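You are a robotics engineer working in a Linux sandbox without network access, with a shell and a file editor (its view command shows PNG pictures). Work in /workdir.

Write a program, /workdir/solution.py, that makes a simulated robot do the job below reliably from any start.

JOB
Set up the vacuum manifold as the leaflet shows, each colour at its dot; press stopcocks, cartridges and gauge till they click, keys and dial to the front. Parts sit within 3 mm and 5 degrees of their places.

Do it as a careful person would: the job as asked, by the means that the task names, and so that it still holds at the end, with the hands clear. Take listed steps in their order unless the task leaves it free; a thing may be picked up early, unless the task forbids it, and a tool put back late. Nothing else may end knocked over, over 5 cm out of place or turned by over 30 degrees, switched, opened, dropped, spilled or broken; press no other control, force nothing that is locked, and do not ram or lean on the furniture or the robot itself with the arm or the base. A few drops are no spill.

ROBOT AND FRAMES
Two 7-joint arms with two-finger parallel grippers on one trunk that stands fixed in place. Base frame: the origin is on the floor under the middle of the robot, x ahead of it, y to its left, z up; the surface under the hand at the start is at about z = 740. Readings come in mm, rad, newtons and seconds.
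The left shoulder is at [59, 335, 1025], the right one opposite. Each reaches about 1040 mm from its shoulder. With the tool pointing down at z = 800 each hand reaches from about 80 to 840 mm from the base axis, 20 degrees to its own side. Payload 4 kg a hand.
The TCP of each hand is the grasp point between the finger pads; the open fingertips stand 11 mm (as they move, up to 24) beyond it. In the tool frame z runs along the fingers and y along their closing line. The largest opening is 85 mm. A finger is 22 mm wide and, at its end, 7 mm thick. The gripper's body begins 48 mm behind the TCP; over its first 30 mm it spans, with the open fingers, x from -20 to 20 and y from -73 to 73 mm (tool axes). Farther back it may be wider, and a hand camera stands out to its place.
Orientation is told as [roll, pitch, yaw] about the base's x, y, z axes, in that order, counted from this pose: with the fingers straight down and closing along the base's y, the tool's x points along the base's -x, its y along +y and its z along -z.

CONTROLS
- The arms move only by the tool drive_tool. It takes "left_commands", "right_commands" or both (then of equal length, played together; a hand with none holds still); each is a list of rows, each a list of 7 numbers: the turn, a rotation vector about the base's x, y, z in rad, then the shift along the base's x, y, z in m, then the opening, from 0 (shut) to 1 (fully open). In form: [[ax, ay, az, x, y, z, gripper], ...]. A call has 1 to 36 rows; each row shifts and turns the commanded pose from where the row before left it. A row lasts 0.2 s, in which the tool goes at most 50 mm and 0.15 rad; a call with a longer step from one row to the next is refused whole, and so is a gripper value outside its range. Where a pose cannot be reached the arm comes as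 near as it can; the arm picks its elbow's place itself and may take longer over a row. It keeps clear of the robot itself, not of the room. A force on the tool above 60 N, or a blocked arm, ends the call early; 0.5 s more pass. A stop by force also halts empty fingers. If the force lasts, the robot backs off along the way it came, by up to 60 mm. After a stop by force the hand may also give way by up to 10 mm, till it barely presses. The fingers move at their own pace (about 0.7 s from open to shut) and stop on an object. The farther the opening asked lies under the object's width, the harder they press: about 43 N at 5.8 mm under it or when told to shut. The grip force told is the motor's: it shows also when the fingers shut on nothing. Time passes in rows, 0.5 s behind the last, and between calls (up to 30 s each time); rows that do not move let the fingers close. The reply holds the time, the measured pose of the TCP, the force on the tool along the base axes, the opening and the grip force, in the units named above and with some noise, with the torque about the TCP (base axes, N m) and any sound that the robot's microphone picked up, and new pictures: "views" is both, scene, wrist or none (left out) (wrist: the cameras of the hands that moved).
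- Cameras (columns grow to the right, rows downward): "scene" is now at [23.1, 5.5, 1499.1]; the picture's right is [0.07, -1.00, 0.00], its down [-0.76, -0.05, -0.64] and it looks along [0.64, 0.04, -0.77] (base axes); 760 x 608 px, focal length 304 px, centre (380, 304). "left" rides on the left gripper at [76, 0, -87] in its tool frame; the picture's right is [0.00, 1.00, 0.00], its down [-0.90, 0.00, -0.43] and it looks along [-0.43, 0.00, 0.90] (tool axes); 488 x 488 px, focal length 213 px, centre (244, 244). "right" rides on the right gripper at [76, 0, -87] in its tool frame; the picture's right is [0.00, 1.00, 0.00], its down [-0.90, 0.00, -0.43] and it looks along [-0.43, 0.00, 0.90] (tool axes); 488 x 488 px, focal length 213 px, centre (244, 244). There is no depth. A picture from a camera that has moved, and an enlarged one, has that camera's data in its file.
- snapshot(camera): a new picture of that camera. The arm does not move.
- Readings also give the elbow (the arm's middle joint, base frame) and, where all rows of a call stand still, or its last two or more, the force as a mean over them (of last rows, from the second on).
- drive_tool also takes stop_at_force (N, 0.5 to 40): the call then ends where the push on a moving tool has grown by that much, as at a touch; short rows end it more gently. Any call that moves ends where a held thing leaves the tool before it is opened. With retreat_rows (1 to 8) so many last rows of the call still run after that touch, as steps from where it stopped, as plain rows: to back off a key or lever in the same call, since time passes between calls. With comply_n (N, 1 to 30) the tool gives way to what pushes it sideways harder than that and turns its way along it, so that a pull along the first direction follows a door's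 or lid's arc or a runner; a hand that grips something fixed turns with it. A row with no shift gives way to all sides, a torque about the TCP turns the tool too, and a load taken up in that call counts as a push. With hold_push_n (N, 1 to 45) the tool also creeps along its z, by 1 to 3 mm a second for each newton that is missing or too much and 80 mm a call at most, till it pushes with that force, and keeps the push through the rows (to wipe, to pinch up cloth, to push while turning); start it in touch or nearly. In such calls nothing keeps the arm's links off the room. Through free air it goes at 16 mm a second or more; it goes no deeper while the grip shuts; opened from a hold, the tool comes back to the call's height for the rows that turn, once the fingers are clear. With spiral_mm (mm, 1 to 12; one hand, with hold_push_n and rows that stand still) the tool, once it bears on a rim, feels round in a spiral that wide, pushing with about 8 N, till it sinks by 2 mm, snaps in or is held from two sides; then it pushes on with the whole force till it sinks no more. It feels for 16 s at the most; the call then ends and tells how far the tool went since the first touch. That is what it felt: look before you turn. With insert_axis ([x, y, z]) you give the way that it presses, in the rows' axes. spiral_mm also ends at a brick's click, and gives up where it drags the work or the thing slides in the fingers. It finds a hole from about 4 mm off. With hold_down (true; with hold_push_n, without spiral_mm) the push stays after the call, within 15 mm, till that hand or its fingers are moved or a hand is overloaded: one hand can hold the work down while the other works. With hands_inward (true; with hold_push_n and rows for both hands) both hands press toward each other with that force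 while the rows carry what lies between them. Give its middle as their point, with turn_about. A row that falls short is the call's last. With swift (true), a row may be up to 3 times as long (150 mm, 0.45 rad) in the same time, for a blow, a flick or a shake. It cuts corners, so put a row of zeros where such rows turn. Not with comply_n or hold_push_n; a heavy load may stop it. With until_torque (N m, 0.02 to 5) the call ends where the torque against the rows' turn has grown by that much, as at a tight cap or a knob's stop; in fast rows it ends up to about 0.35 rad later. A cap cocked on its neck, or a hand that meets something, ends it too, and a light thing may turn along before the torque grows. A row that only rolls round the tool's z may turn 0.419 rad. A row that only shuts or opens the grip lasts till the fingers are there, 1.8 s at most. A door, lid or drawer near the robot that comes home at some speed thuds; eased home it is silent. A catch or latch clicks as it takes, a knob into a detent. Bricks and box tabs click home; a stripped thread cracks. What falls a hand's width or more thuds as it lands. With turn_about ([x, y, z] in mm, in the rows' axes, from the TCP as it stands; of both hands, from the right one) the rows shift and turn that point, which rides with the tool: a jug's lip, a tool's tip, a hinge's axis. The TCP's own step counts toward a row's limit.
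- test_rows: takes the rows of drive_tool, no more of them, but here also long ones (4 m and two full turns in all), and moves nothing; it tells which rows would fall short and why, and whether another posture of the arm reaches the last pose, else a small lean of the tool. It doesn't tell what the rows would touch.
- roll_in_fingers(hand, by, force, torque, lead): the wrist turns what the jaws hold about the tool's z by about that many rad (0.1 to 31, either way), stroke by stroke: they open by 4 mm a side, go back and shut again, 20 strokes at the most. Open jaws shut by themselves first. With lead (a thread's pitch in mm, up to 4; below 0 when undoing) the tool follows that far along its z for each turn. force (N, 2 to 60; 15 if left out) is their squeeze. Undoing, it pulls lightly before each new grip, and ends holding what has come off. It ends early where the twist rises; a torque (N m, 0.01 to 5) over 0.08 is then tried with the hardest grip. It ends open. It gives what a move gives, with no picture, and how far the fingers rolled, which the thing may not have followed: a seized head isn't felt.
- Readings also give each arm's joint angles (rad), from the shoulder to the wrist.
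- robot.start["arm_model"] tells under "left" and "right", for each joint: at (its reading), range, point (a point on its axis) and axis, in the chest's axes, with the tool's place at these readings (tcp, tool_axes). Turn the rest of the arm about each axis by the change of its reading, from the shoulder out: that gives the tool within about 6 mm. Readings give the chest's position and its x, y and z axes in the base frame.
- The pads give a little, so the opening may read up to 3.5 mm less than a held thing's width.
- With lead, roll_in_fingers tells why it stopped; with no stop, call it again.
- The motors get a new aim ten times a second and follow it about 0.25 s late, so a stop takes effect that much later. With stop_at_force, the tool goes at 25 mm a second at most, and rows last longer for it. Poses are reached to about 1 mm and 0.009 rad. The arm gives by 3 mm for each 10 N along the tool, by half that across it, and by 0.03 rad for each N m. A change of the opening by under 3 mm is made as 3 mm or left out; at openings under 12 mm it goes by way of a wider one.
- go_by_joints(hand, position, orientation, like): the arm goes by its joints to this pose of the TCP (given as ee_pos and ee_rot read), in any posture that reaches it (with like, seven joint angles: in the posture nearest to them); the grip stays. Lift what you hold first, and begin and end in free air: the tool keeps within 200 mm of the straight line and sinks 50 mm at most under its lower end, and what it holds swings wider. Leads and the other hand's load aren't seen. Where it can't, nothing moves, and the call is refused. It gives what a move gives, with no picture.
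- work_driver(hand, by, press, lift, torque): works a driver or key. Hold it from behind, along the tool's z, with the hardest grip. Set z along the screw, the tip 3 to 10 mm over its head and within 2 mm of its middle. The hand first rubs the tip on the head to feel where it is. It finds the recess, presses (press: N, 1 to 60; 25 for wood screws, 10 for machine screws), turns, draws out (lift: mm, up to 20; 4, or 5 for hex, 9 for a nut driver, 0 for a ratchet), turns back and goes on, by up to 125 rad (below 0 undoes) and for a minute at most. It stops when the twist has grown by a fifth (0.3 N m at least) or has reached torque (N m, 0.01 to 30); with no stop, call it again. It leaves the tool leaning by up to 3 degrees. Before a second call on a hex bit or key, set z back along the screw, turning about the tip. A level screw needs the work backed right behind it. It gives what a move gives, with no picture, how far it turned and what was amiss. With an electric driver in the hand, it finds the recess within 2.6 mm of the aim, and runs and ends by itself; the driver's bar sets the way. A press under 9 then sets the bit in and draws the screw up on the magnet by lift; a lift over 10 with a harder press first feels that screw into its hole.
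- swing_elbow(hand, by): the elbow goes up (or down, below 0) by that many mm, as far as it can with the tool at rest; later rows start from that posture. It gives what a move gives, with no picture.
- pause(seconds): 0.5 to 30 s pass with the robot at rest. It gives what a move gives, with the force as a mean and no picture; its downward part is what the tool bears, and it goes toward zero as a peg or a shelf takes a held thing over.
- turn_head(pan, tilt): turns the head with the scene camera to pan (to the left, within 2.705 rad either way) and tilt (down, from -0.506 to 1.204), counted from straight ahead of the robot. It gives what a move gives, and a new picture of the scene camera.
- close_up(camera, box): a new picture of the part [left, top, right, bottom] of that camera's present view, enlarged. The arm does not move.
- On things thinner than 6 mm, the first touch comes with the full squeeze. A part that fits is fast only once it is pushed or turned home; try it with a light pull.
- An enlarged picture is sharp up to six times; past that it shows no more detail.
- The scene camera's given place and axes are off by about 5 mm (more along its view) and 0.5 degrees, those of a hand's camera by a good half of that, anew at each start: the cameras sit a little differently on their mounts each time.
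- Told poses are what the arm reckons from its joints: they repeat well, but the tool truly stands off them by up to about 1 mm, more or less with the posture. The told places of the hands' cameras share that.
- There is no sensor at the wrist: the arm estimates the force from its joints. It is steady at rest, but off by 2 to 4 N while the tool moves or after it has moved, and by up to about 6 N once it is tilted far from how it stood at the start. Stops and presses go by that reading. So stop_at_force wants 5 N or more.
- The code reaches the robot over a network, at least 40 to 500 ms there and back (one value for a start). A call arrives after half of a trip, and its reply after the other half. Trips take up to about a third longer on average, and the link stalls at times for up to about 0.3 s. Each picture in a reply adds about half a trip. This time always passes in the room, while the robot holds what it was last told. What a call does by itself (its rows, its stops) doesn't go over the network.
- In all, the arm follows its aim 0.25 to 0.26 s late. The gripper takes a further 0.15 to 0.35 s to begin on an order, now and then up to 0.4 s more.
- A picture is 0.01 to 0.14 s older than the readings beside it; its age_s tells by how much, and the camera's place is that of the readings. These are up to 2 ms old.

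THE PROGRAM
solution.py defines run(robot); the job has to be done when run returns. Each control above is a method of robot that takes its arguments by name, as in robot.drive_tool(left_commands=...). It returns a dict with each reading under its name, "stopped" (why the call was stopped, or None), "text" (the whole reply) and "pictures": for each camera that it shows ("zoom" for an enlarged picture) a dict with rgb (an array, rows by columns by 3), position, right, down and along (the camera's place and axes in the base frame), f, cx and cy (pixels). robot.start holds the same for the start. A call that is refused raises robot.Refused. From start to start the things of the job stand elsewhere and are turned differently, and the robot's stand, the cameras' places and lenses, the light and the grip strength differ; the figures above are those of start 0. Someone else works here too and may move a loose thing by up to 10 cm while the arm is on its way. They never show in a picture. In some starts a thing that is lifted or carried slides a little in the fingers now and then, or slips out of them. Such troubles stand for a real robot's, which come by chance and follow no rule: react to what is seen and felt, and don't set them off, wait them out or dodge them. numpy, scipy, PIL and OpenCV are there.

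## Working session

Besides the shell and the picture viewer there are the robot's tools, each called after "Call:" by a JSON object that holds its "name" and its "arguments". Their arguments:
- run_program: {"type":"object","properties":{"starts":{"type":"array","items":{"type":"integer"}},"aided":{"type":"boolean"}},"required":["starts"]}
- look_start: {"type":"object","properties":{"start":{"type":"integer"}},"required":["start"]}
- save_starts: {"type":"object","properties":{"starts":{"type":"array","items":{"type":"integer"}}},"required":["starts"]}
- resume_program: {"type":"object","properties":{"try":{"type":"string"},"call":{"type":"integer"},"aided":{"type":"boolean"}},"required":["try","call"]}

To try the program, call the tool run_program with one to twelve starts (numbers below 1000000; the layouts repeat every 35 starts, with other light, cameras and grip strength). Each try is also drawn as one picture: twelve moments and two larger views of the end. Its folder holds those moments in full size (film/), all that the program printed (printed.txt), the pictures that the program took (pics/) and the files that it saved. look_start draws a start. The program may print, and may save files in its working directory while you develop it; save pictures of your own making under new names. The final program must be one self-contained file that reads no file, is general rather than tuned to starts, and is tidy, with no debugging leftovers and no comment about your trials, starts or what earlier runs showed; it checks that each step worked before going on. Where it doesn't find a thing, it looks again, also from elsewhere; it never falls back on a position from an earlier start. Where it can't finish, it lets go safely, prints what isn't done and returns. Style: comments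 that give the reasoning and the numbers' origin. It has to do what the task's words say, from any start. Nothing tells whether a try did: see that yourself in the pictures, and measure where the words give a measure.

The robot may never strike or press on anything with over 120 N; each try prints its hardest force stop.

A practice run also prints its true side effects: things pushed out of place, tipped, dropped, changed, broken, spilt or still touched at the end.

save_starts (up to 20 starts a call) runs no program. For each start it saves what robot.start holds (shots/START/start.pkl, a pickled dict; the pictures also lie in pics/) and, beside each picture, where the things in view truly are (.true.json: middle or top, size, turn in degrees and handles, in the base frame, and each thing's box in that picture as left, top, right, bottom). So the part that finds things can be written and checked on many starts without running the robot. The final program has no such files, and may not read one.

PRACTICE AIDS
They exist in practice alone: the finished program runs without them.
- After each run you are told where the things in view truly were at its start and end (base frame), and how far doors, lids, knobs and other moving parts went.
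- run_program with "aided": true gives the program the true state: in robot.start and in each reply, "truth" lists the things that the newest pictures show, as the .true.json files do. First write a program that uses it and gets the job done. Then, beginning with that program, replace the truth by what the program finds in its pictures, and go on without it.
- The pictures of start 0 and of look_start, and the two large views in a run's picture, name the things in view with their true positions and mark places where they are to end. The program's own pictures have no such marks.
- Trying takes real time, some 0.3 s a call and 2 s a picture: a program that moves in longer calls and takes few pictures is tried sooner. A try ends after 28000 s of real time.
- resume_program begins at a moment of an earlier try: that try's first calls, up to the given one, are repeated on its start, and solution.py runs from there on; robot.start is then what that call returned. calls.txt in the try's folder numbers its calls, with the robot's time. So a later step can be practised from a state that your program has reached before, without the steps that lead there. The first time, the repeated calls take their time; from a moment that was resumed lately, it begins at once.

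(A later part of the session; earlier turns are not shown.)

View /tmp/m.png

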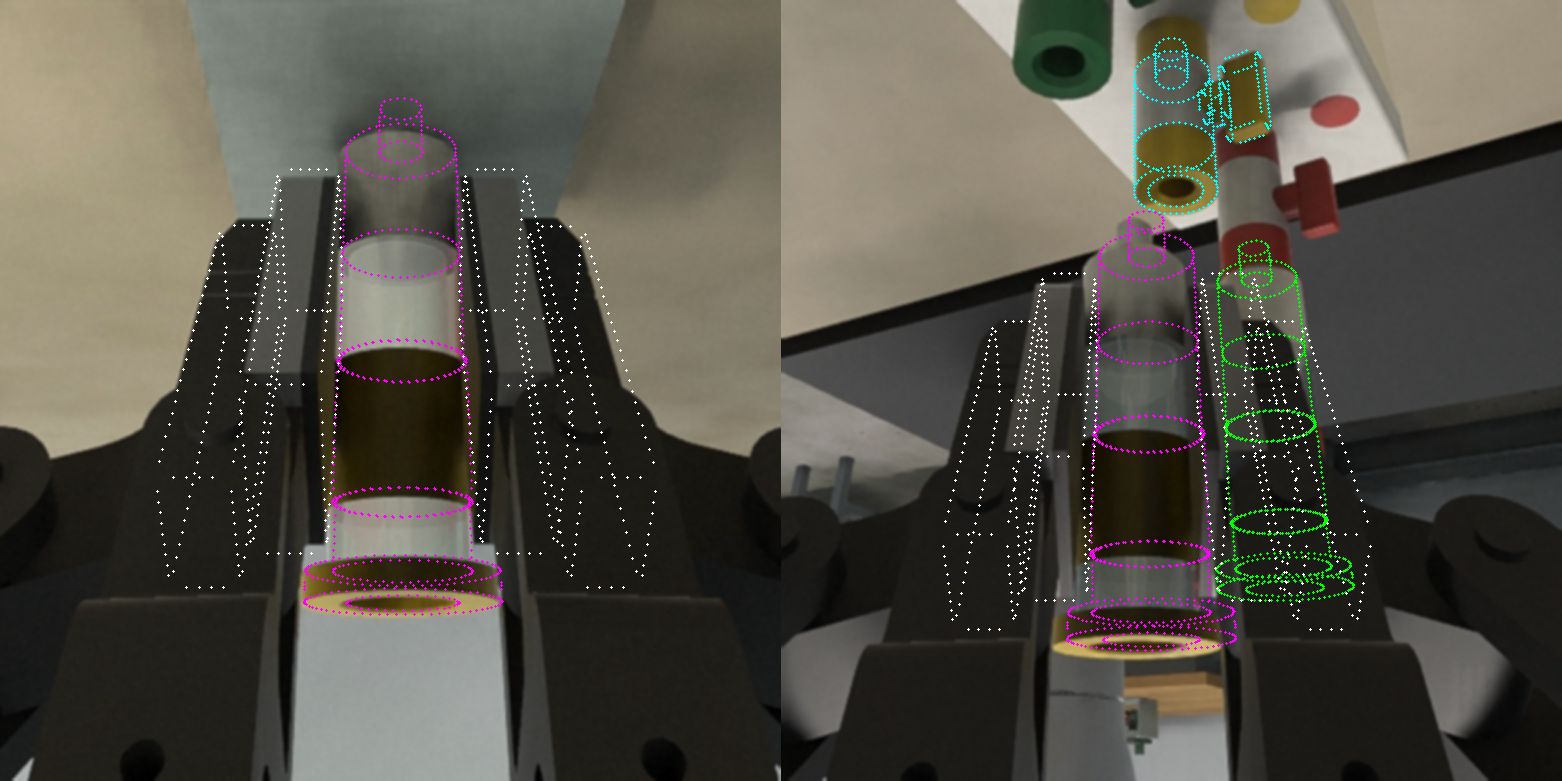

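```bash
cd /workdir; wc -l src/*.py; cat src/a_geometry.py src/b_models.py
```

```text
   221 src/a_geometry.py
   204 src/b_models.py
   317 src/c_vision.py
   243 src/d_plan.py
   197 src/e_hand.py
   386 src/f_room.py
   490 src/g_job.py
  2058 total
import itertools
from collections import namedtuple
from contextlib import contextmanager
from functools import lru_cache

import cv2
import numpy as np
from scipy.ndimage import maximum_filter1d
from scipy.optimize import linear_sum_assignment
from scipy.spatial.transform import Rotation

# ------------------------------------------------------------------ geometry
# Lengths are in mm; a pose is a 4 x 4 matrix, or a stack of them.

X, Y, Z = np.eye(3)
rad = np.radians


def pose(shift=(0, 0, 0), turn=(0, 0, 0)):
    """The pose with this origin and this rotation vector."""
    shift, turn = np.broadcast_arrays(np.asarray(shift, float), np.asarray(turn, float))
    out = np.zeros(shift.shape[:-1] + (4, 4))
    rotation = Rotation.from_rotvec(turn.reshape(-1, 3).copy()).as_matrix()
    out[..., :3, :3] = rotation.reshape(shift.shape + (3,))
    out[..., :3, 3] = shift
    out[..., 3, 3] = 1
    return out


def spin(angle, axis=Z):
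    return pose(turn=np.multiply.outer(angle, axis))


def origin(at):
    return at[..., :3, 3]


def rotvec(at):
    return Rotation.from_matrix(at[..., :3, :3]).as_rotvec()


def heading(at):
    return np.arctan2(at[..., 1, 0], at[..., 0, 0])


def attitude(at):
    """The pose's rotation alone."""
    return pose(-origin(at)) @ at


def tilt(at):
    return np.arccos(np.clip(at[..., 2, 2], -1, 1))


def carry(at, points):
    return np.asarray(points, float) @ at[..., :3, :3].swapaxes(-1, -2) + (
        origin(at) if at.ndim == 2 else origin(at)[..., None, :])


def raised(at, height):
    return pose(np.multiply.outer(height, Z)) @ at


def norm(v):
    return np.linalg.norm(v, axis=-1)


def unit(v):
    return v / np.maximum(norm(v), 1e-12)[..., None]


def dot(a, b):
    return (a * b).sum(-1)


def wrapped(angle):
    return (angle + np.pi) % (2 * np.pi) - np.pi


def circle(count):
    return np.arange(count) * 2 * np.pi / count


inv = np.linalg.inv

# Paints as they look on a level surface once the table is balanced to its own value.
PAINTS = {
    'table': (150, 140, 115), 'red': (180, 45, 40), 'yellow': (195, 155, 25),
    'green': (50, 125, 70), 'blue': (45, 80, 150), 'black': (38, 38, 38),
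    'white': (205, 203, 195), 'slate': (62, 66, 72), 'grey': (120, 132, 130),
    'glass': (120, 142, 146), 'frost': (135, 138, 128), 'brass': (150, 110, 25),
    'hole': (70, 70, 68), 'hand': (45, 44, 42), 'any': (128, 128, 128)}
PAINT = {name: i for i, name in enumerate(PAINTS)}
RGB = np.array(list(PAINTS.values()), float)


class Shape:
    """A union of boxes and cylinders (along their own z), each with a paint."""

    def __init__(self, at, half, round_, paint):
        self.at, self.half, self.round, self.paint = at, half, round_, paint

    def __add__(self, other):
        return Shape(*(np.concatenate(pair) for pair in zip(self.fields(), other.fields())))

    def __getitem__(self, which):
        return Shape(*(field[which] for field in self.fields()))

    def fields(self):
        return self.at, self.half, self.round, self.paint

    def moved(self, by):
        return Shape(by @ self.at, self.half, self.round, self.paint)

    def corners(self):
        """For each solid 32 points whose hull it fills."""
        a = np.arange(0.5, 32) * np.pi / 8
        drum = np.c_[np.cos(a), np.sin(a), np.repeat((-1, 1), 16)]
        unit_solids = np.where(self.round[:, None, None], drum, np.sign(drum))
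        return carry(self.at, unit_solids * self.half[:, None])

    def distance(self, points):
        """Signed distance of each solid (rows) from each point (columns)."""
        q = abs((points - origin(self.at)[:, None]) @ self.at[:, :3, :3])
        radial = np.hypot(q[self.round, :, 0], q[self.round, :, 1])
        q[self.round, :, 0], q[self.round, :, 1] = radial, -np.inf
        q -= self.half[:, None]
        return norm(np.maximum(q, 0)) + np.minimum(q.max(-1), 0)

    def cast(self, eye, rays):
        """Depth, paint and expected colour of what each ray meets first."""
        axes = self.at[:, :3, :3]
        start = (eye - origin(self.at))[:, None] @ axes
        way = rays @ axes + 1e-12
        a, b = (-self.half[:, None] - start) / way, (self.half[:, None] - start) / way
        enter, leave = np.minimum(a, b), np.maximum(a, b)
        s, w = start[self.round, :, :2], way[self.round, :, :2]
        middle = -dot(s, w) / dot(w, w)
        chord = middle ** 2 - (dot(s, s) - self.half[self.round, :1] ** 2) / dot(w, w)
        root = np.sqrt(np.maximum(chord, 0))
        enter[self.round, :, :2] = np.where(chord > 0, middle - root, np.inf)[..., None]
        leave[self.round, :, :2] = (middle + root)[..., None]
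        depth = enter.max(-1)
        depth[(depth > leave.min(-1)) | (depth < 0)] = np.inf
        glass = self.paint == PAINT['glass']
        opaque = np.where(glass[:, None], np.inf, depth)
        ray, first = np.arange(len(rays)), opaque.argmin(0)
        hit = np.isfinite(opaque[first, ray])
        face = enter[first, ray].argmax(-1)
        # The light comes from above: upright faces are about 30 % darker.
        level = abs(axes[first, 2, face]) * (~self.round[first] | (face == 2))
        colour = np.where(hit[:, None], RGB[self.paint[first]] * (0.7 + 0.3 * level)[:, None],
                          RGB[PAINT['table']])
        # Each pane lets about two thirds of what is behind it through.
        panes = (depth[glass] < opaque[first, ray]).sum(0)
        colour += (1 - 0.67 ** panes)[:, None] * (RGB[PAINT['glass']] - colour)
        paint = np.where(hit, self.paint[first], np.where(panes, PAINT['glass'], PAINT['table']))
        return np.where(hit, opaque[first, ray], depth.min(0)), paint, colour

    def outline(self, eye, step):
        """Points about `step` apart on all edges and silhouettes, their directions, and the
        radius with which the surface curves away from each."""
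        points, ways, curves = [], [], []
        for at, half, round_, _ in zip(*self.fields()):
            lines = []
            if round_:
                count = int(np.clip(2 * np.pi * half[0] / step, 16, 90))
                a = circle(count)
                for z in (1, -1) if half[2] > 0.3 else (1,):
                    points.append(carry(at, np.c_[np.cos(a), np.sin(a), z + 0 * a] * half))
                    ways.append(np.c_[-np.sin(a), np.cos(a), 0 * a] @ at[:3, :3].T)
                    curves += [0] * count
                ex, ey, _ = (eye - origin(at)) @ at[:3, :3]
                wide = np.arccos(min(1, half[0] / max(np.hypot(ex, ey), 1e-9)))
                for a in np.arctan2(ey, ex) + np.array([wide, -wide]):
                    lines.append((np.array([np.cos(a), np.sin(a), 0]), 2))
            else:
                for axis, a, b in itertools.product(range(3), (1, -1), (1, -1)):
                    lines.append((np.roll([0, a, b], axis), axis))
            for middle, axis in lines:
                count = int(min(2 * half[axis] / step, 60))
                along = np.linspace(-1, 1, 2 * count + 1)[1::2] * max(half[axis] - 1, 0)
                points.append(carry(at, middle * half + np.outer(along, np.eye(3)[axis])))
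                ways.append(np.tile(at[:3, axis], (count, 1)))
                curves += [half[0] * round_] * count
        return np.vstack(points), np.vstack(ways), np.array(curves)

    def skin(self, step):
        """Points about `step` apart all over the surface."""
        points = []
        for at, half, round_, _ in zip(*self.fields()):
            ticks = [np.linspace(-1, 1, int(np.ceil(2 * h / step)) + 1) for h in half]
            q = np.stack(np.meshgrid(*ticks), -1).reshape(-1, 3)
            q = q[abs(q).max(1) == 1]
            if round_:
                q[:, :2] = unit(q[:, :2]) * abs(q[:, :2]).max(1, keepdims=True)
            points.append(carry(at, q * half))
        return np.vstack(points)


def box(xs, ys, zs, paint, round_=False):
    span = np.array([xs, ys, zs], float)
    return Shape(pose(span.mean(1))[None], np.ptp(span, axis=1)[None] / 2,
                 np.array([round_]), np.array([PAINT[paint]]))


def rod(radius, zs, paint, x=0, y=0):
    return box((x - radius, x + radius), (y - radius, y + radius), zs, paint, round_=True)


def disc(radius, z, paint, x=0, y=0):
    return rod(radius, (z - 0.1, z + 0.05), paint, x, y)


def both(half):
    return -half, half


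def union(shapes):
    return sum(shapes, box((0, 0), (0, 0), (0, 0), 'any')[:0])


# -------------------------------------------------------------------- things
# All sizes were measured on the parts. Each part has its origin under its middle (or at its
# tip), z up, and its front (dots, key, dial) toward -y.

TABLE_Z = 740
COLOURS = ('red', 'yellow', 'green', 'blue', 'black')     # the leaflet's order, from the left
STATION = {colour: -88.2 + 34 * i for i, colour in enumerate(COLOURS)}
GAUGE_STATION = 90
RACK_TOP = 15.5
# The racks by their lengths: the holes for stopcocks and gauge, and those for cartridges.
SLOTS = {273: [*(-100.2 + 42 * np.arange(5)), 111.8], 242: -84.0 + 42 * np.arange(5)}
# How far a part goes into its seat: the height at which a miss stops it.
ENTRY = {'vial': 18, 'chamber': 7, 'plate': 5, 'stopcock': 7, 'gauge': 8.5, 'cartridge': 7}
PUSH_FITS = {'stopcock': 1.2, 'gauge': 1.2, 'cartridge': 3.3}   # how proud each stands till it clicks
ROUND = ('vial', 'cartridge')
LEAFLET_LEAN = rad(25)


def base_shape():
    shapes = [box(both(135), both(55), (0, 14), 'slate'),
              box(both(107.5), both(23.5), (14, 21), 'black'),
              box((-104.3, 66), both(15), (21, 39), 'white'),
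              box((135, 155), (16, 24), (3, 11), 'any')]
    for colour, x in STATION.items():
        shapes += [disc(9.2, 39, 'hole', x), disc(7.9, 14.3, 'white', x, -42),
                   disc(6, 14.4, colour, x, -42)]
    return union(shapes)


def chamber_shape():
    # The rim shows about three times as strongly as a wall, so it counts as two more panes.
    return union(wall for zs in ((0, 70), (69.8, 70), (69.8, 70)) for side in (1, -1) for wall in (
        box(both(113), (24 * side, 29 * side), zs, 'glass'),
        box((108 * side, 113 * side), both(24), zs, 'glass')))


def plate_shape():
    shapes = [box(both(113), both(29), (5, 17), 'white'), box(both(107), both(23), (0, 5), 'any'),
              rod(8.6, (17, 28), 'brass', GAUGE_STATION), disc(6, 28, 'any', GAUGE_STATION)]
    for colour, x in STATION.items():
        shapes += [rod(6.5, (17, 26), colour, x), disc(4.5, 26, 'any', x),
                   disc(4.8, 17.2, colour, x, -20.6)]
    return union(shapes)


def vial_shape(colour):
    # The thick round glass scatters what is behind it, so it looks frosted.
    return union([rod(9, (0, 27.9), 'frost'), rod(9.1, (27.9, 45.7), colour), rod(9, (45.7, 52), 'frost')])


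def stopcock_shape(colour):
    return union([rod(2.9, (0, 7), 'any'), rod(6.8, (7, 23), 'white'),
                  rod(6.8, (23, 31.9), colour), disc(4.5, 31.9, 'any'),
                  box(both(2), (-16.7, -9.9), (9.3, 24.8), colour),
                  box(both(2), (-9.9, -6), (13.2, 19.8), 'any')])


def cartridge_shape(colour):
    return union([rod(2.9, (0, 7), 'any'), rod(7.5, (7, 22), 'white'), rod(7.5, (22, 36), 'frost'),
                  rod(7.8, (36, 52), colour), rod(7.5, (52, 59), 'frost'),
                  rod(10.5, (59, 62), colour), disc(6, 62, 'frost')])


def gauge_shape():
    facing_front = pose((0, 0, 43.6), (np.pi / 2, 0, 0))
    case = rod(22, both(8), 'black') + disc(20, 8, 'white')
    return union([rod(4.8, (0, 8.5), 'any'), rod(8.2, (8.5, 16.5), 'brass'),
                  rod(3.7, (16.5, 22), 'any'), case.moved(facing_front)])


def rack_shape(length):
    return union([box(both(length / 2), both(24.6), (0, RACK_TOP), 'grey')]
                 + [disc(3.8, RACK_TOP, 'hole', x) for x in SLOTS[length][:5]])


def leaflet_shape():
    # An A3 board that leans back; only its white margin is of one colour.
    margin = [box(both(211), (0, 3), (0, 10), 'white')] + [
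        box((202 * side, 211 * side), (0, 3), (10, 120), 'white') for side in (1, -1)]
    print_ = box(both(202), (0, 3), (10, 120), 'any') + box(both(211), (0, 3), (120, 298), 'any')
    return union(margin + [print_]).moved(spin(-LEAFLET_LEAN, X))


def finger_reach(width):
    """How far the fingertips stand beyond the TCP: they swing on 57.5 mm links."""
    return np.sqrt(57.5 ** 2 - (width / 2 - 5.5) ** 2) - 33


def fingers_shape(width):
    tip, gap = finger_reach(width), width / 2
    return union(part for side in (1, -1) for part in (
        box(both(11), (side * gap, side * (gap + 7.5)), (tip - 38, tip), 'hand'),
        box(both(7), (side * (gap + 7.5), side * (gap + 14)), (tip - 45, tip - 6.5), 'hand')))


def wrist_shape(width):
    """The hand behind the fingers: knuckles, links, body, plug, camera, wrist."""
    tip, gap = finger_reach(width), width / 2
    knuckles = [box(both(19.5), (side * gap, side * (gap + 34)), (-60, tip - 40), 'hand')
                for side in (1, -1)]
    return union(knuckles + [
        box(both(20), both(73), (-90, tip - 62), 'hand'), rod(38, (-130, -78), 'hand'),
        box((-56, -30), both(22), (-128, -79), 'hand'), box((62, 102), both(17), (-122, -92), 'hand'),
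        box((0, 100), both(46), (-190, -130), 'hand'), rod(47, (-350, -130), 'hand')])


class Thing:
    """Something in the room. While it is not `found`, `at` is where it was last."""

    def __init__(self, kind, shape, colour=None, at=None):
        self.kind, self.shape, self.colour = kind, shape, colour
        self.name = f'{colour} {kind}' if colour else kind
        self.found, self.at = at is not None, np.eye(4) if at is None else at
        self.host = None        # what it stands in, if it is not loose
        self.home = None        # the rack's slot that it came from

    def copy(self, shape=None):
        """A stand-in to try poses with."""
        other = Thing(self.kind, shape or self.shape, self.colour, self.at)
        other.host = self.host
        return other

    @property
    def known(self):
        return self.found and (self.host is None or self.host.known)

    @property
    def seen(self):
        """Whether it has been found before."""
        return self.at[2, 3] > 0

    @property
    def small(self):
        return self.size < 100

    @property
    def fallen(self):
        return tilt(self.at) > rad(30)

    @property
    def placed(self):
        return self.shape.moved(self.at)

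    @property
    def middle(self):
        corners = self.shape.corners().reshape(-1, 3)
        return carry(self.at, (corners.min(0) + corners.max(0)) / 2)

    @property
    def size(self):
        return np.ptp(self.shape.corners().reshape(-1, 3), axis=0).max()

    @property
    def height(self):
        return self.shape.corners()[..., 2].max()

    @property
    def root(self):
        return self.host.root if self.host else self

    def stances(self, tilt_, step):
        """Ways to come to rest at this tilt, turned so that its ends are 2 `step` mm apart from one
        to the next. The middle is over the origin, and the lowest point level with it or sunk."""
        headings = circle(int(np.pi / 2 * self.size / step))
        rolls = circle(1 if self.kind in ROUND or tilt_ % np.pi == 0 else 4)
        poses = (spin(headings)[:, None] @ spin(tilt_, Y) @ spin(rolls)).reshape(-1, 4, 4)
        corners = carry(poses, self.shape.corners().reshape(-1, 3))
        poses = pose(-np.c_[(corners.min(1) + corners.max(1))[:, :2] / 2, corners[..., 2].min(1)]) @ poses
        return np.vstack([raised(poses, -depth) for depth in self.depths(tilt_ == 0)])

    def depths(self, upright):
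        """How far it may be sunk into what it rests on: a tip stands only in a hole."""
        if not upright or not self.small:
            return [0]
        return [ENTRY[self.kind]] + [0] * (self.kind not in PUSH_FITS)

    def rests_on(self, other):
        return self is other or (self.host is not None and self.host.rests_on(other))


class Seat:
    """A place for a part: a pose in a host's frame, or on the table if there is no host.
    `turns` is the number of equally good ways round."""

    def __init__(self, host, local, turns=1, clicks=False):
        self.host, self.local, self.turns, self.clicks = host, local, turns, clicks

    @property
    def at(self):
        return self.host.at @ self.local if self.host else self.local

    @property
    def frame(self):
        """What the seat is measured by: its host, unless that is small or of glass."""
        return self.host.host if self.host and self.host.kind in ('chamber', 'stopcock') else self.host

    @property
    def poses(self):
        return self.at @ spin(circle(self.turns))

    def nearest(self, at):
        """The way round that is closest to this pose."""
        return min(self.poses, key=lambda goal: norm(rotvec(inv(goal) @ at)))
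```

```bash
cd /workdir; cat src/c_vision.py
```

```text
# -------------------------------------------------------------------- vision
# Things are first found by their colours (search), then measured by their edges (fit).

def evidence_table():
    """How much a pixel's label speaks for (+1) or against (-1) the paint expected there."""
    table = 2 * np.eye(len(PAINT)) - 1
    for paint, label, worth in (
            ('brass', 'yellow', 1), ('blue', 'slate', -0.5), ('frost', 'glass', 1),
            ('frost', 'grey', 0.5), ('frost', 'white', 0), ('frost', 'table', -0.5),
            ('glass', 'grey', 0.5), ('glass', 'white', 0), ('white', 'glass', 0.5),
            ('white', 'grey', 0.2), ('grey', 'glass', 0.5), ('grey', 'slate', 0.5),
            ('black', 'slate', 0.7), ('black', 'grey', -0.5), ('slate', 'black', 0.7),
            ('slate', 'grey', 0.4), ('slate', 'glass', 0), ('hand', 'black', 1),
            ('hand', 'slate', 1), ('hole', 'black', 1), ('hole', 'slate', 1)):
        table[PAINT[paint], PAINT[label]] = worth
    table[PAINT['any']] = table[:, PAINT['any']] = 0
    return table.astype(np.float32)


EVIDENCE = evidence_table()


def classify(rgb):
    """Labels each pixel. Ratios of channels are used, since shade leaves them alone."""
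    r, g, b = np.moveaxis(np.log(cv2.GaussianBlur(rgb, (0, 0), 0.8) + 8), -1, 0)
    redder, bluer = r - g, b - g
    hue = np.degrees(np.arctan2(bluer + 0.04, redder))
    vivid = np.hypot(redder, bluer + 0.04) > 0.33      # the table has 0.16, the paints 0.7 up
    cool = bluer - redder + 0.25                       # table 0, glass 0.1, racks 0.25, blue 0.7 up
    light = np.exp(g) - 8
    rules = (('red', vivid & (abs(hue) < 45)), ('yellow', vivid & (abs(hue + 80) <= 35)),
             ('green', vivid & (abs(hue + 150) < 35)), ('blue', (cool > 0.58) & (hue > 90)),
             ('table', (cool < 0.055) & (light > 50)), ('black', light < 50),
             ('slate', light < 88), ('white', light > 168), ('glass', cool < 0.18))
    return np.select([rule for _, rule in rules], [PAINT[name] for name, _ in rules],
                     PAINT['grey']).astype(np.uint8)


class Camera:
    """What is known of a camera beyond its told place: its mount's error and colour cast."""

    def __init__(self, shift, turn):
        self.doubt = np.diag([shift] * 3 + [rad(turn)] * 3)
        self.mount = np.eye(4)
        self.gain = np.ones(3)


class View:
    """One picture. `blind` is the part of the robot that may stand in it."""

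    def __init__(self, picture, camera, blind):
        self.camera, self.blind = camera, blind
        self.raw = cv2.GaussianBlur(np.asarray(picture['rgb'], np.float32), (0, 0), 0.8)
        self.size = np.array(self.raw.shape[1::-1])
        axes = np.array([picture['right'], picture['down'], picture['along']]).T
        self.told = pose(picture['position'], Rotation.from_matrix(axes).as_rotvec())
        self.focal = float(picture['f'])
        self.centre = np.array([picture['cx'], picture['cy']], float) - 0.5
        self.rgb = self.labels = None

    @property
    def at(self):
        return self.told @ self.camera.mount

    def pixel(self, points):
        q = (points - origin(self.at)) @ self.at[:3, :3]
        return self.centre + self.focal * q[..., :2] / np.maximum(q[..., 2:], 1)

    def rays(self, pixels):
        q = (pixels - self.centre) / self.focal
        return unit(np.concatenate([q, np.ones_like(q[..., :1])], -1)) @ self.at[:3, :3].T

    def on_level(self, pixels, z):
        rays = self.rays(pixels)
        return origin(self.at) + rays * (z - self.at[2, 3]) / np.minimum(rays[..., 2:], -1e-3)

    def inside(self, pixels):
        return ((pixels > 3) & (pixels < self.size - 4)).all(-1)

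    def shows(self, thing):
        """Whether the thing can be measured here. A vial seen along its axis is all but invisible,
        and from close by the chamber shows one end only, through its own glass."""
        sight = thing.middle - origin(self.at)
        if thing.kind == 'vial' and abs(unit(sight) @ thing.at[:3, 2]) > np.cos(rad(18)):
            return False
        return self.inside(self.pixel(thing.middle)) and (thing.kind != 'chamber' or norm(sight) > 180)

    def scale(self, point):
        """Pixels per mm at this point."""
        return self.focal / max((point - origin(self.at)) @ self.at[:3, 2], 1)

    def within(self, shape, low, high):
        """The solids that may show between these two pixels."""
        q = self.pixel(shape.corners())
        return shape[((q.max(1) > low) & (q.min(1) < high)).all(-1)]

    def balance(self, scene):
        """Takes out exposure and colour cast, by the table and the white things in view."""
        q = np.stack(np.meshgrid(*np.linspace(4, self.size - 5, 36).T), -1).reshape(-1, 2)
        _, paint, expected = (scene + self.blind).cast(origin(self.at), self.rays(q))
        seen = self.raw[q[:, 1].astype(int), q[:, 0].astype(int)] + 1
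        table = (paint == PAINT['table']) & in_area(self.on_level(q, TABLE_Z), WORK_AREA)
        white = (paint == PAINT['white']) & (expected[:, 1] > 190)
        for known in (table, table | white):
            if known.sum() > 100:
                self.camera.gain = np.median(expected[known] / seen[known], 0)
                break
        self.rgb = self.raw * self.camera.gain.astype(np.float32)
        self.labels = classify(self.rgb)
        return self

    def unexplained(self, known):
        """The labels, with all wiped that the known solids account for."""
        labels = np.pad(self.labels[1:-1, 1:-1], 1, constant_values=PAINT['any'])
        known = self.within(known + self.blind, 0, self.size)
        for paint in np.unique(known.paint):
            cover = np.zeros_like(labels)
            for corners in known[known.paint == paint].corners():
                if ((corners - origin(self.at)) @ self.at[:3, 2]).min() > 5:
                    hull = cv2.convexHull(self.pixel(corners).astype(np.int32))
                    cv2.fillConvexPoly(cover, hull, 1)
            cover = cv2.dilate(cover, np.ones((5, 5), np.uint8)) > 0
            if paint != PAINT['hand']:
                cover &= (EVIDENCE[paint] > 0)[labels]
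            labels[cover] = PAINT['any']
        return labels


WORK_AREA = np.array([(300, -450), (960, 680)])     # what the hands can serve well


def in_area(points, area, inset=0):
    return ((points[..., :2] > area[0] + inset) & (points[..., :2] < area[1] - inset)).all(-1)


def table_area(view):
    """The near right and far left corners of the table top, as far as the hands reach. It is the
    largest patch of its colour, and stands square to the robot."""
    points = np.stack(np.meshgrid(np.arange(100, 1300, 5), np.arange(-800, 1000, 5), [TABLE_Z]), -1)[:, :, 0]
    labels = cv2.remap(view.labels, view.pixel(points).astype(np.float32), None, cv2.INTER_NEAREST,
                       borderValue=PAINT['any'])
    mask = cv2.morphologyEx(np.uint8(labels == PAINT['table']), cv2.MORPH_OPEN, np.ones((5, 5)))
    _, patches = cv2.connectedComponents(mask, connectivity=4)
    top = points[patches == np.bincount(patches[patches > 0], minlength=1).argmax(), :2]
    # A hundredth of the top is left out on each side, against stray pixels; that is 10 to 15 mm.
    low, high = np.percentile(top, (1, 99), axis=0) + [[-10], [10]]
    return np.array([np.minimum(low, WORK_AREA[0]), (WORK_AREA[1, 0], max(high[1], WORK_AREA[1, 1]))])


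def template(view, thing, at):
    """Points on what shows of the thing and on the table round it, with their paints.
    Each paint has the same say; but a part's own colour has as much as all the others, and a
    big thing's small colour marks share one."""
    shape, eye = thing.shape.moved(at), origin(view.at)
    rng = np.random.default_rng(0)
    solid = np.resize(np.flatnonzero(shape.paint != PAINT['hole']), 900)
    aims, luck = rng.uniform(-1, 1, (900, 3)), rng.random(900)
    # A third of the aims stray up to 7 mm outside, and some of those past a long thing's ends.
    aims[:, 0] = np.where((luck < 0.05) & (shape.half[solid, 0] > 100), np.sign(aims[:, 0]), aims[:, 0])
    aims *= shape.half[solid] + 7 * (luck[:, None] < 0.35)
    aims = carry(shape.at[solid], aims[:, None])[:, 0]
    rays = unit(aims - eye)
    depth, paint, _ = shape.cast(eye, rays)
    depth = np.where(np.isfinite(depth), depth, (TABLE_Z - eye[2]) / np.minimum(rays[:, 2], -1e-3))
    mute = [PAINT['any'], PAINT['hole']] + [PAINT['table']] * (thing.host is not None)
    own, marks = PAINT.get(thing.colour), [PAINT[colour] for colour in COLOURS[:4]]
    group = np.where(np.isin(paint, marks) & (paint != own), -1, paint)
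    kinds = [p for p in np.unique(group) if (group == p).sum() > 5 and p not in mute]
    if own in kinds and len(kinds) > 1:
        kinds = [p for other in kinds if other != own for p in (own, other)]
    # The paints take turns, so that the first few points already tell a lot.
    pools = {p: itertools.cycle(np.flatnonzero(group == p)) for p in kinds}
    order = np.array([next(pools[p]) for p in itertools.islice(itertools.cycle(kinds), 140)], int)
    return (eye + rays * depth[:, None])[order] - origin(at), paint[order]


def matches(view, labels, thing, stances, places, slack=0):
    """The best of all stances (poses), each shifted to all places, as (score, pose), best first.
    A score runs from -1 to 1 and is 0 for what is hidden. A paint may show `slack` mm off its
    place. Most places are dropped after a few points."""
    paints = np.unique([*thing.shape.paint, PAINT['table']])
    reach = np.ones((2 * int(slack * view.scale(places.mean(0))) + 1,) * 2, np.uint8)
    worth = np.array([cv2.dilate(EVIDENCE[paint][labels], reach) for paint in paints])
    results = []
    for stance in stances:
        points, paint = template(view, thing, pose(places.mean(0)) @ stance)
        layer = np.searchsorted(paints, paint)
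        spots, total = places + origin(stance), np.zeros(len(places))
        for a, b in ((0, 10), (10, 26), (26, 60), (60, None)):
            keep = np.argsort(-total, kind='stable')[:max(len(total) // 6, 60) if a else None]
            spots, total = spots[keep], total[keep]
            q = np.clip(np.rint(view.pixel(spots[:, None] + points[a:b])), 0, view.size - 1).astype(int)
            total += worth[layer[a:b], q[..., 1], q[..., 0]].sum(1)
        results += zip(total / max(len(points), 1), pose(spots) @ attitude(stance))
    return sorted(results, key=lambda result: -result[0])


def search(view, labels, thing, stances, places, step):
    """The best (score, pose), for places `step` mm apart. The five best matches that differ
    are gone over again more finely."""
    leads = []
    for _, at in matches(view, labels, thing, stances, places, 0.8 * step):
        if len(leads) < 5 and all(norm(origin(at) - origin(lead)) > 15 or
                                  norm(rotvec(at @ inv(lead))) > 0.3 for lead in leads):
            leads.append(at)
    turns = spin(rad(sorted(np.arange(-6, 7, 1.5), key=abs) if not thing.small else [0]))
    return max((matches(view, labels, thing, turns @ attitude(at), grid(origin(at), 2 * step, 1))[0]
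                for at in leads), key=lambda result: result[0])


def grid(centre, radius, step):
    ticks = np.arange(-(radius // step), radius // step + 1) * step
    offsets = np.stack(np.meshgrid(ticks, ticks, [0.0]), -1).reshape(-1, 3)
    offsets = offsets[np.argsort(norm(offsets), kind='stable')]     # ties go to the middle
    return centre + offsets[norm(offsets) <= radius * 1.05]


# Points of a thing's model, the normals (in the camera's frame) of the planes through the eye in
# which they were seen, their worth, and the worth of all that were looked for.
Sighting = namedtuple('Sighting', 'view thing points normals worth sought')


def edges(view, thing, others, span):
    """Looks for the thing's edges within `span` pixels of where they are expected."""
    eye, shape, scale = origin(view.at), thing.placed, view.scale(origin(thing.at))
    points, ways, curves = shape.outline(eye, 4 / scale)
    q = view.pixel(points)
    points, ways, curves, q = (a[view.inside(q)] for a in (points, ways, curves, q))
    if not len(q):
        return Sighting(view, thing, points, points, np.zeros(0), 0)
    along = unit(view.pixel(points + 0.01 * ways) - q)
    across = along[:, ::-1] * (-1, 1)
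    # An edge counts if nothing hides it and its two sides should differ in colour.
    scene = shape + view.within(others + view.blind, q.min(0) - 2, q.max(0) + 2)
    depth, paint, colour = (np.split(a, 2) for a in scene.cast(
        eye, view.rays(np.vstack([q + 1.5 * across, q - 1.5 * across]))))
    contrast = colour[0] - colour[1]
    bulge = np.sqrt(3 * curves / scale) / np.maximum(norm(np.cross(ways, unit(points - eye))), 0.1)
    use = ((np.minimum(*depth) > norm(points - eye) - 1 - 5 / scale - bulge) & (norm(contrast) > 10)
           & ~np.isin(paint, [PAINT['any'], PAINT['hand']]).any(0))
    # Glass bends and mirrors what is behind it: of such things only a band's edges, and a flat
    # pane's against the table, are quite as modelled.
    plain = (np.isin(paint, PAINT.get(thing.colour)).any(0)
             | np.isin(paint, [PAINT['table'], PAINT['glass']]).all(0))
    worth = use * np.where(plain | (thing.kind not in ('vial', 'chamber')), 1, 0.15)
    # Points on parallel edges err alike, so each direction counts as 20 readings at the most.
    direction = abs(ways @ thing.at[:3, :3]).argmax(1)
    worth *= 20 / np.maximum(np.bincount(direction, worth, 3), 20)[direction]
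    points, q, along, across, contrast, worth = (
        a[use] for a in (points, q, along, across, contrast, worth))
    if not len(q):
        return Sighting(view, thing, points, points, worth, 0)
    steps = np.arange(-span - 1, span + 2)
    line = q[:, None] + steps[:, None] * across[:, None]
    profile = sum(cv2.remap(view.rgb, (line + k * along[:, None]).astype(np.float32), None,
                            cv2.INTER_LINEAR, borderMode=cv2.BORDER_REPLICATE)
                  for k in (-1.2, 0, 1.2)) / 3
    slope = np.gradient(dot(profile, unit(contrast)[:, None]), axis=1)[:, 1:-1]
    before, here, after = slope[:, :-2], slope[:, 1:-1], slope[:, 2:]
    merit = np.where((here >= before) & (here >= after), np.sqrt(np.maximum(here, 0)), 0)
    pick = np.arange(len(q)), (merit * np.exp(-(steps[2:-2] / span) ** 2 / 0.72)).argmax(1)
    before, here, after = before[pick], here[pick], after[pick]
    offset = steps[2:-2][pick[1]] + np.clip(
        0.5 * (before - after) / np.minimum(before - 2 * here + after, -1e-6), -0.5, 0.5)
    seen = (merit[pick] > 0) & (here > np.maximum(1, 0.04 * norm(contrast)))
    q = q + offset[:, None] * across
    normals = unit(np.cross(view.rays(q), view.rays(q + along)))
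    return Sighting(view, thing, carry(inv(thing.at), points[seen]), normals[seen] @ view.at[:3, :3],
                    worth[seen], worth.sum())


def freedom(at, slides, turns, about=None):
    """The small motions open to a thing, as columns in its own frame; each is given in the
    room's axes, as long as it is likely to be."""
    lever = np.zeros(3) if about is None else origin(at) - about
    columns = [(s, np.zeros(3)) for s in slides] + [(np.cross(w, lever), w) for w in turns]
    return (np.array(columns, float) @ at[:3, :3]).reshape(-1, 6).T


def fit(views, loose, others, spans, cameras=(), leads=()):
    """Moves the loose things ({thing: freedom}) and the cameras' mounts till the models' edges
    lie on the pictures'. Each round looks for them anew, but the first may be given as `leads`.
    Gives for each thing the share of its edges found within 1.5 pixels."""
    motions = {**loose, **{camera: camera.doubt for camera in cameras}}
    ends = np.cumsum([0] + [m.shape[1] for m in motions.values()])
    cells = {key: slice(a, b) for key, a, b in zip(motions, ends, ends[1:])}
    starts = {key: key.at if key in loose else key.mount for key in motions}
    state = np.zeros(ends[-1])
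    for span in spans:
        sightings, leads = leads or [
            edges(view, thing, union([others] + [t.placed for t in loose if t is not thing]), span)
            for view, thing in itertools.product(views, loose)], ()
        for _ in range(4):
            # Gauss-Newton with Cauchy weights; a reading is good to a sixth of the span.
            stiffness, pull = np.eye(len(state)), -state
            tally = {thing: np.zeros(2) for thing in loose}
            for view, thing, points, normals, worth, sought in sightings:
                link = inv(view.at) @ thing.at
                seen = carry(link, points)
                normals = normals * (view.focal / np.maximum(seen[:, 2:], 1))
                miss, own = dot(seen, normals), normals @ link[:3, :3]
                slopes = np.zeros((len(miss), len(state)))
                slopes[:, cells[thing]] = np.c_[own, np.cross(points, own)] @ loose[thing]
                if view.camera in cells:
                    slopes[:, cells[view.camera]] = -np.c_[
                        normals, np.cross(seen, normals)] @ view.camera.doubt
                weight = worth / ((span / 6) ** 2 + miss ** 2)
                stiffness += slopes.T * weight @ slopes
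                pull = pull - slopes.T @ (weight * miss)
                tally[thing] += worth[abs(miss) < 1.5].sum(), sought
            state = state + np.linalg.solve(stiffness, pull)
            for key, motion in motions.items():
                moved = starts[key] @ pose(*np.split(motion @ state[cells[key]], 2))
                setattr(key, 'at' if key in loose else 'mount', moved)
    return {thing: found / max(sought, 10) for thing, (found, sought) in tally.items()}
```

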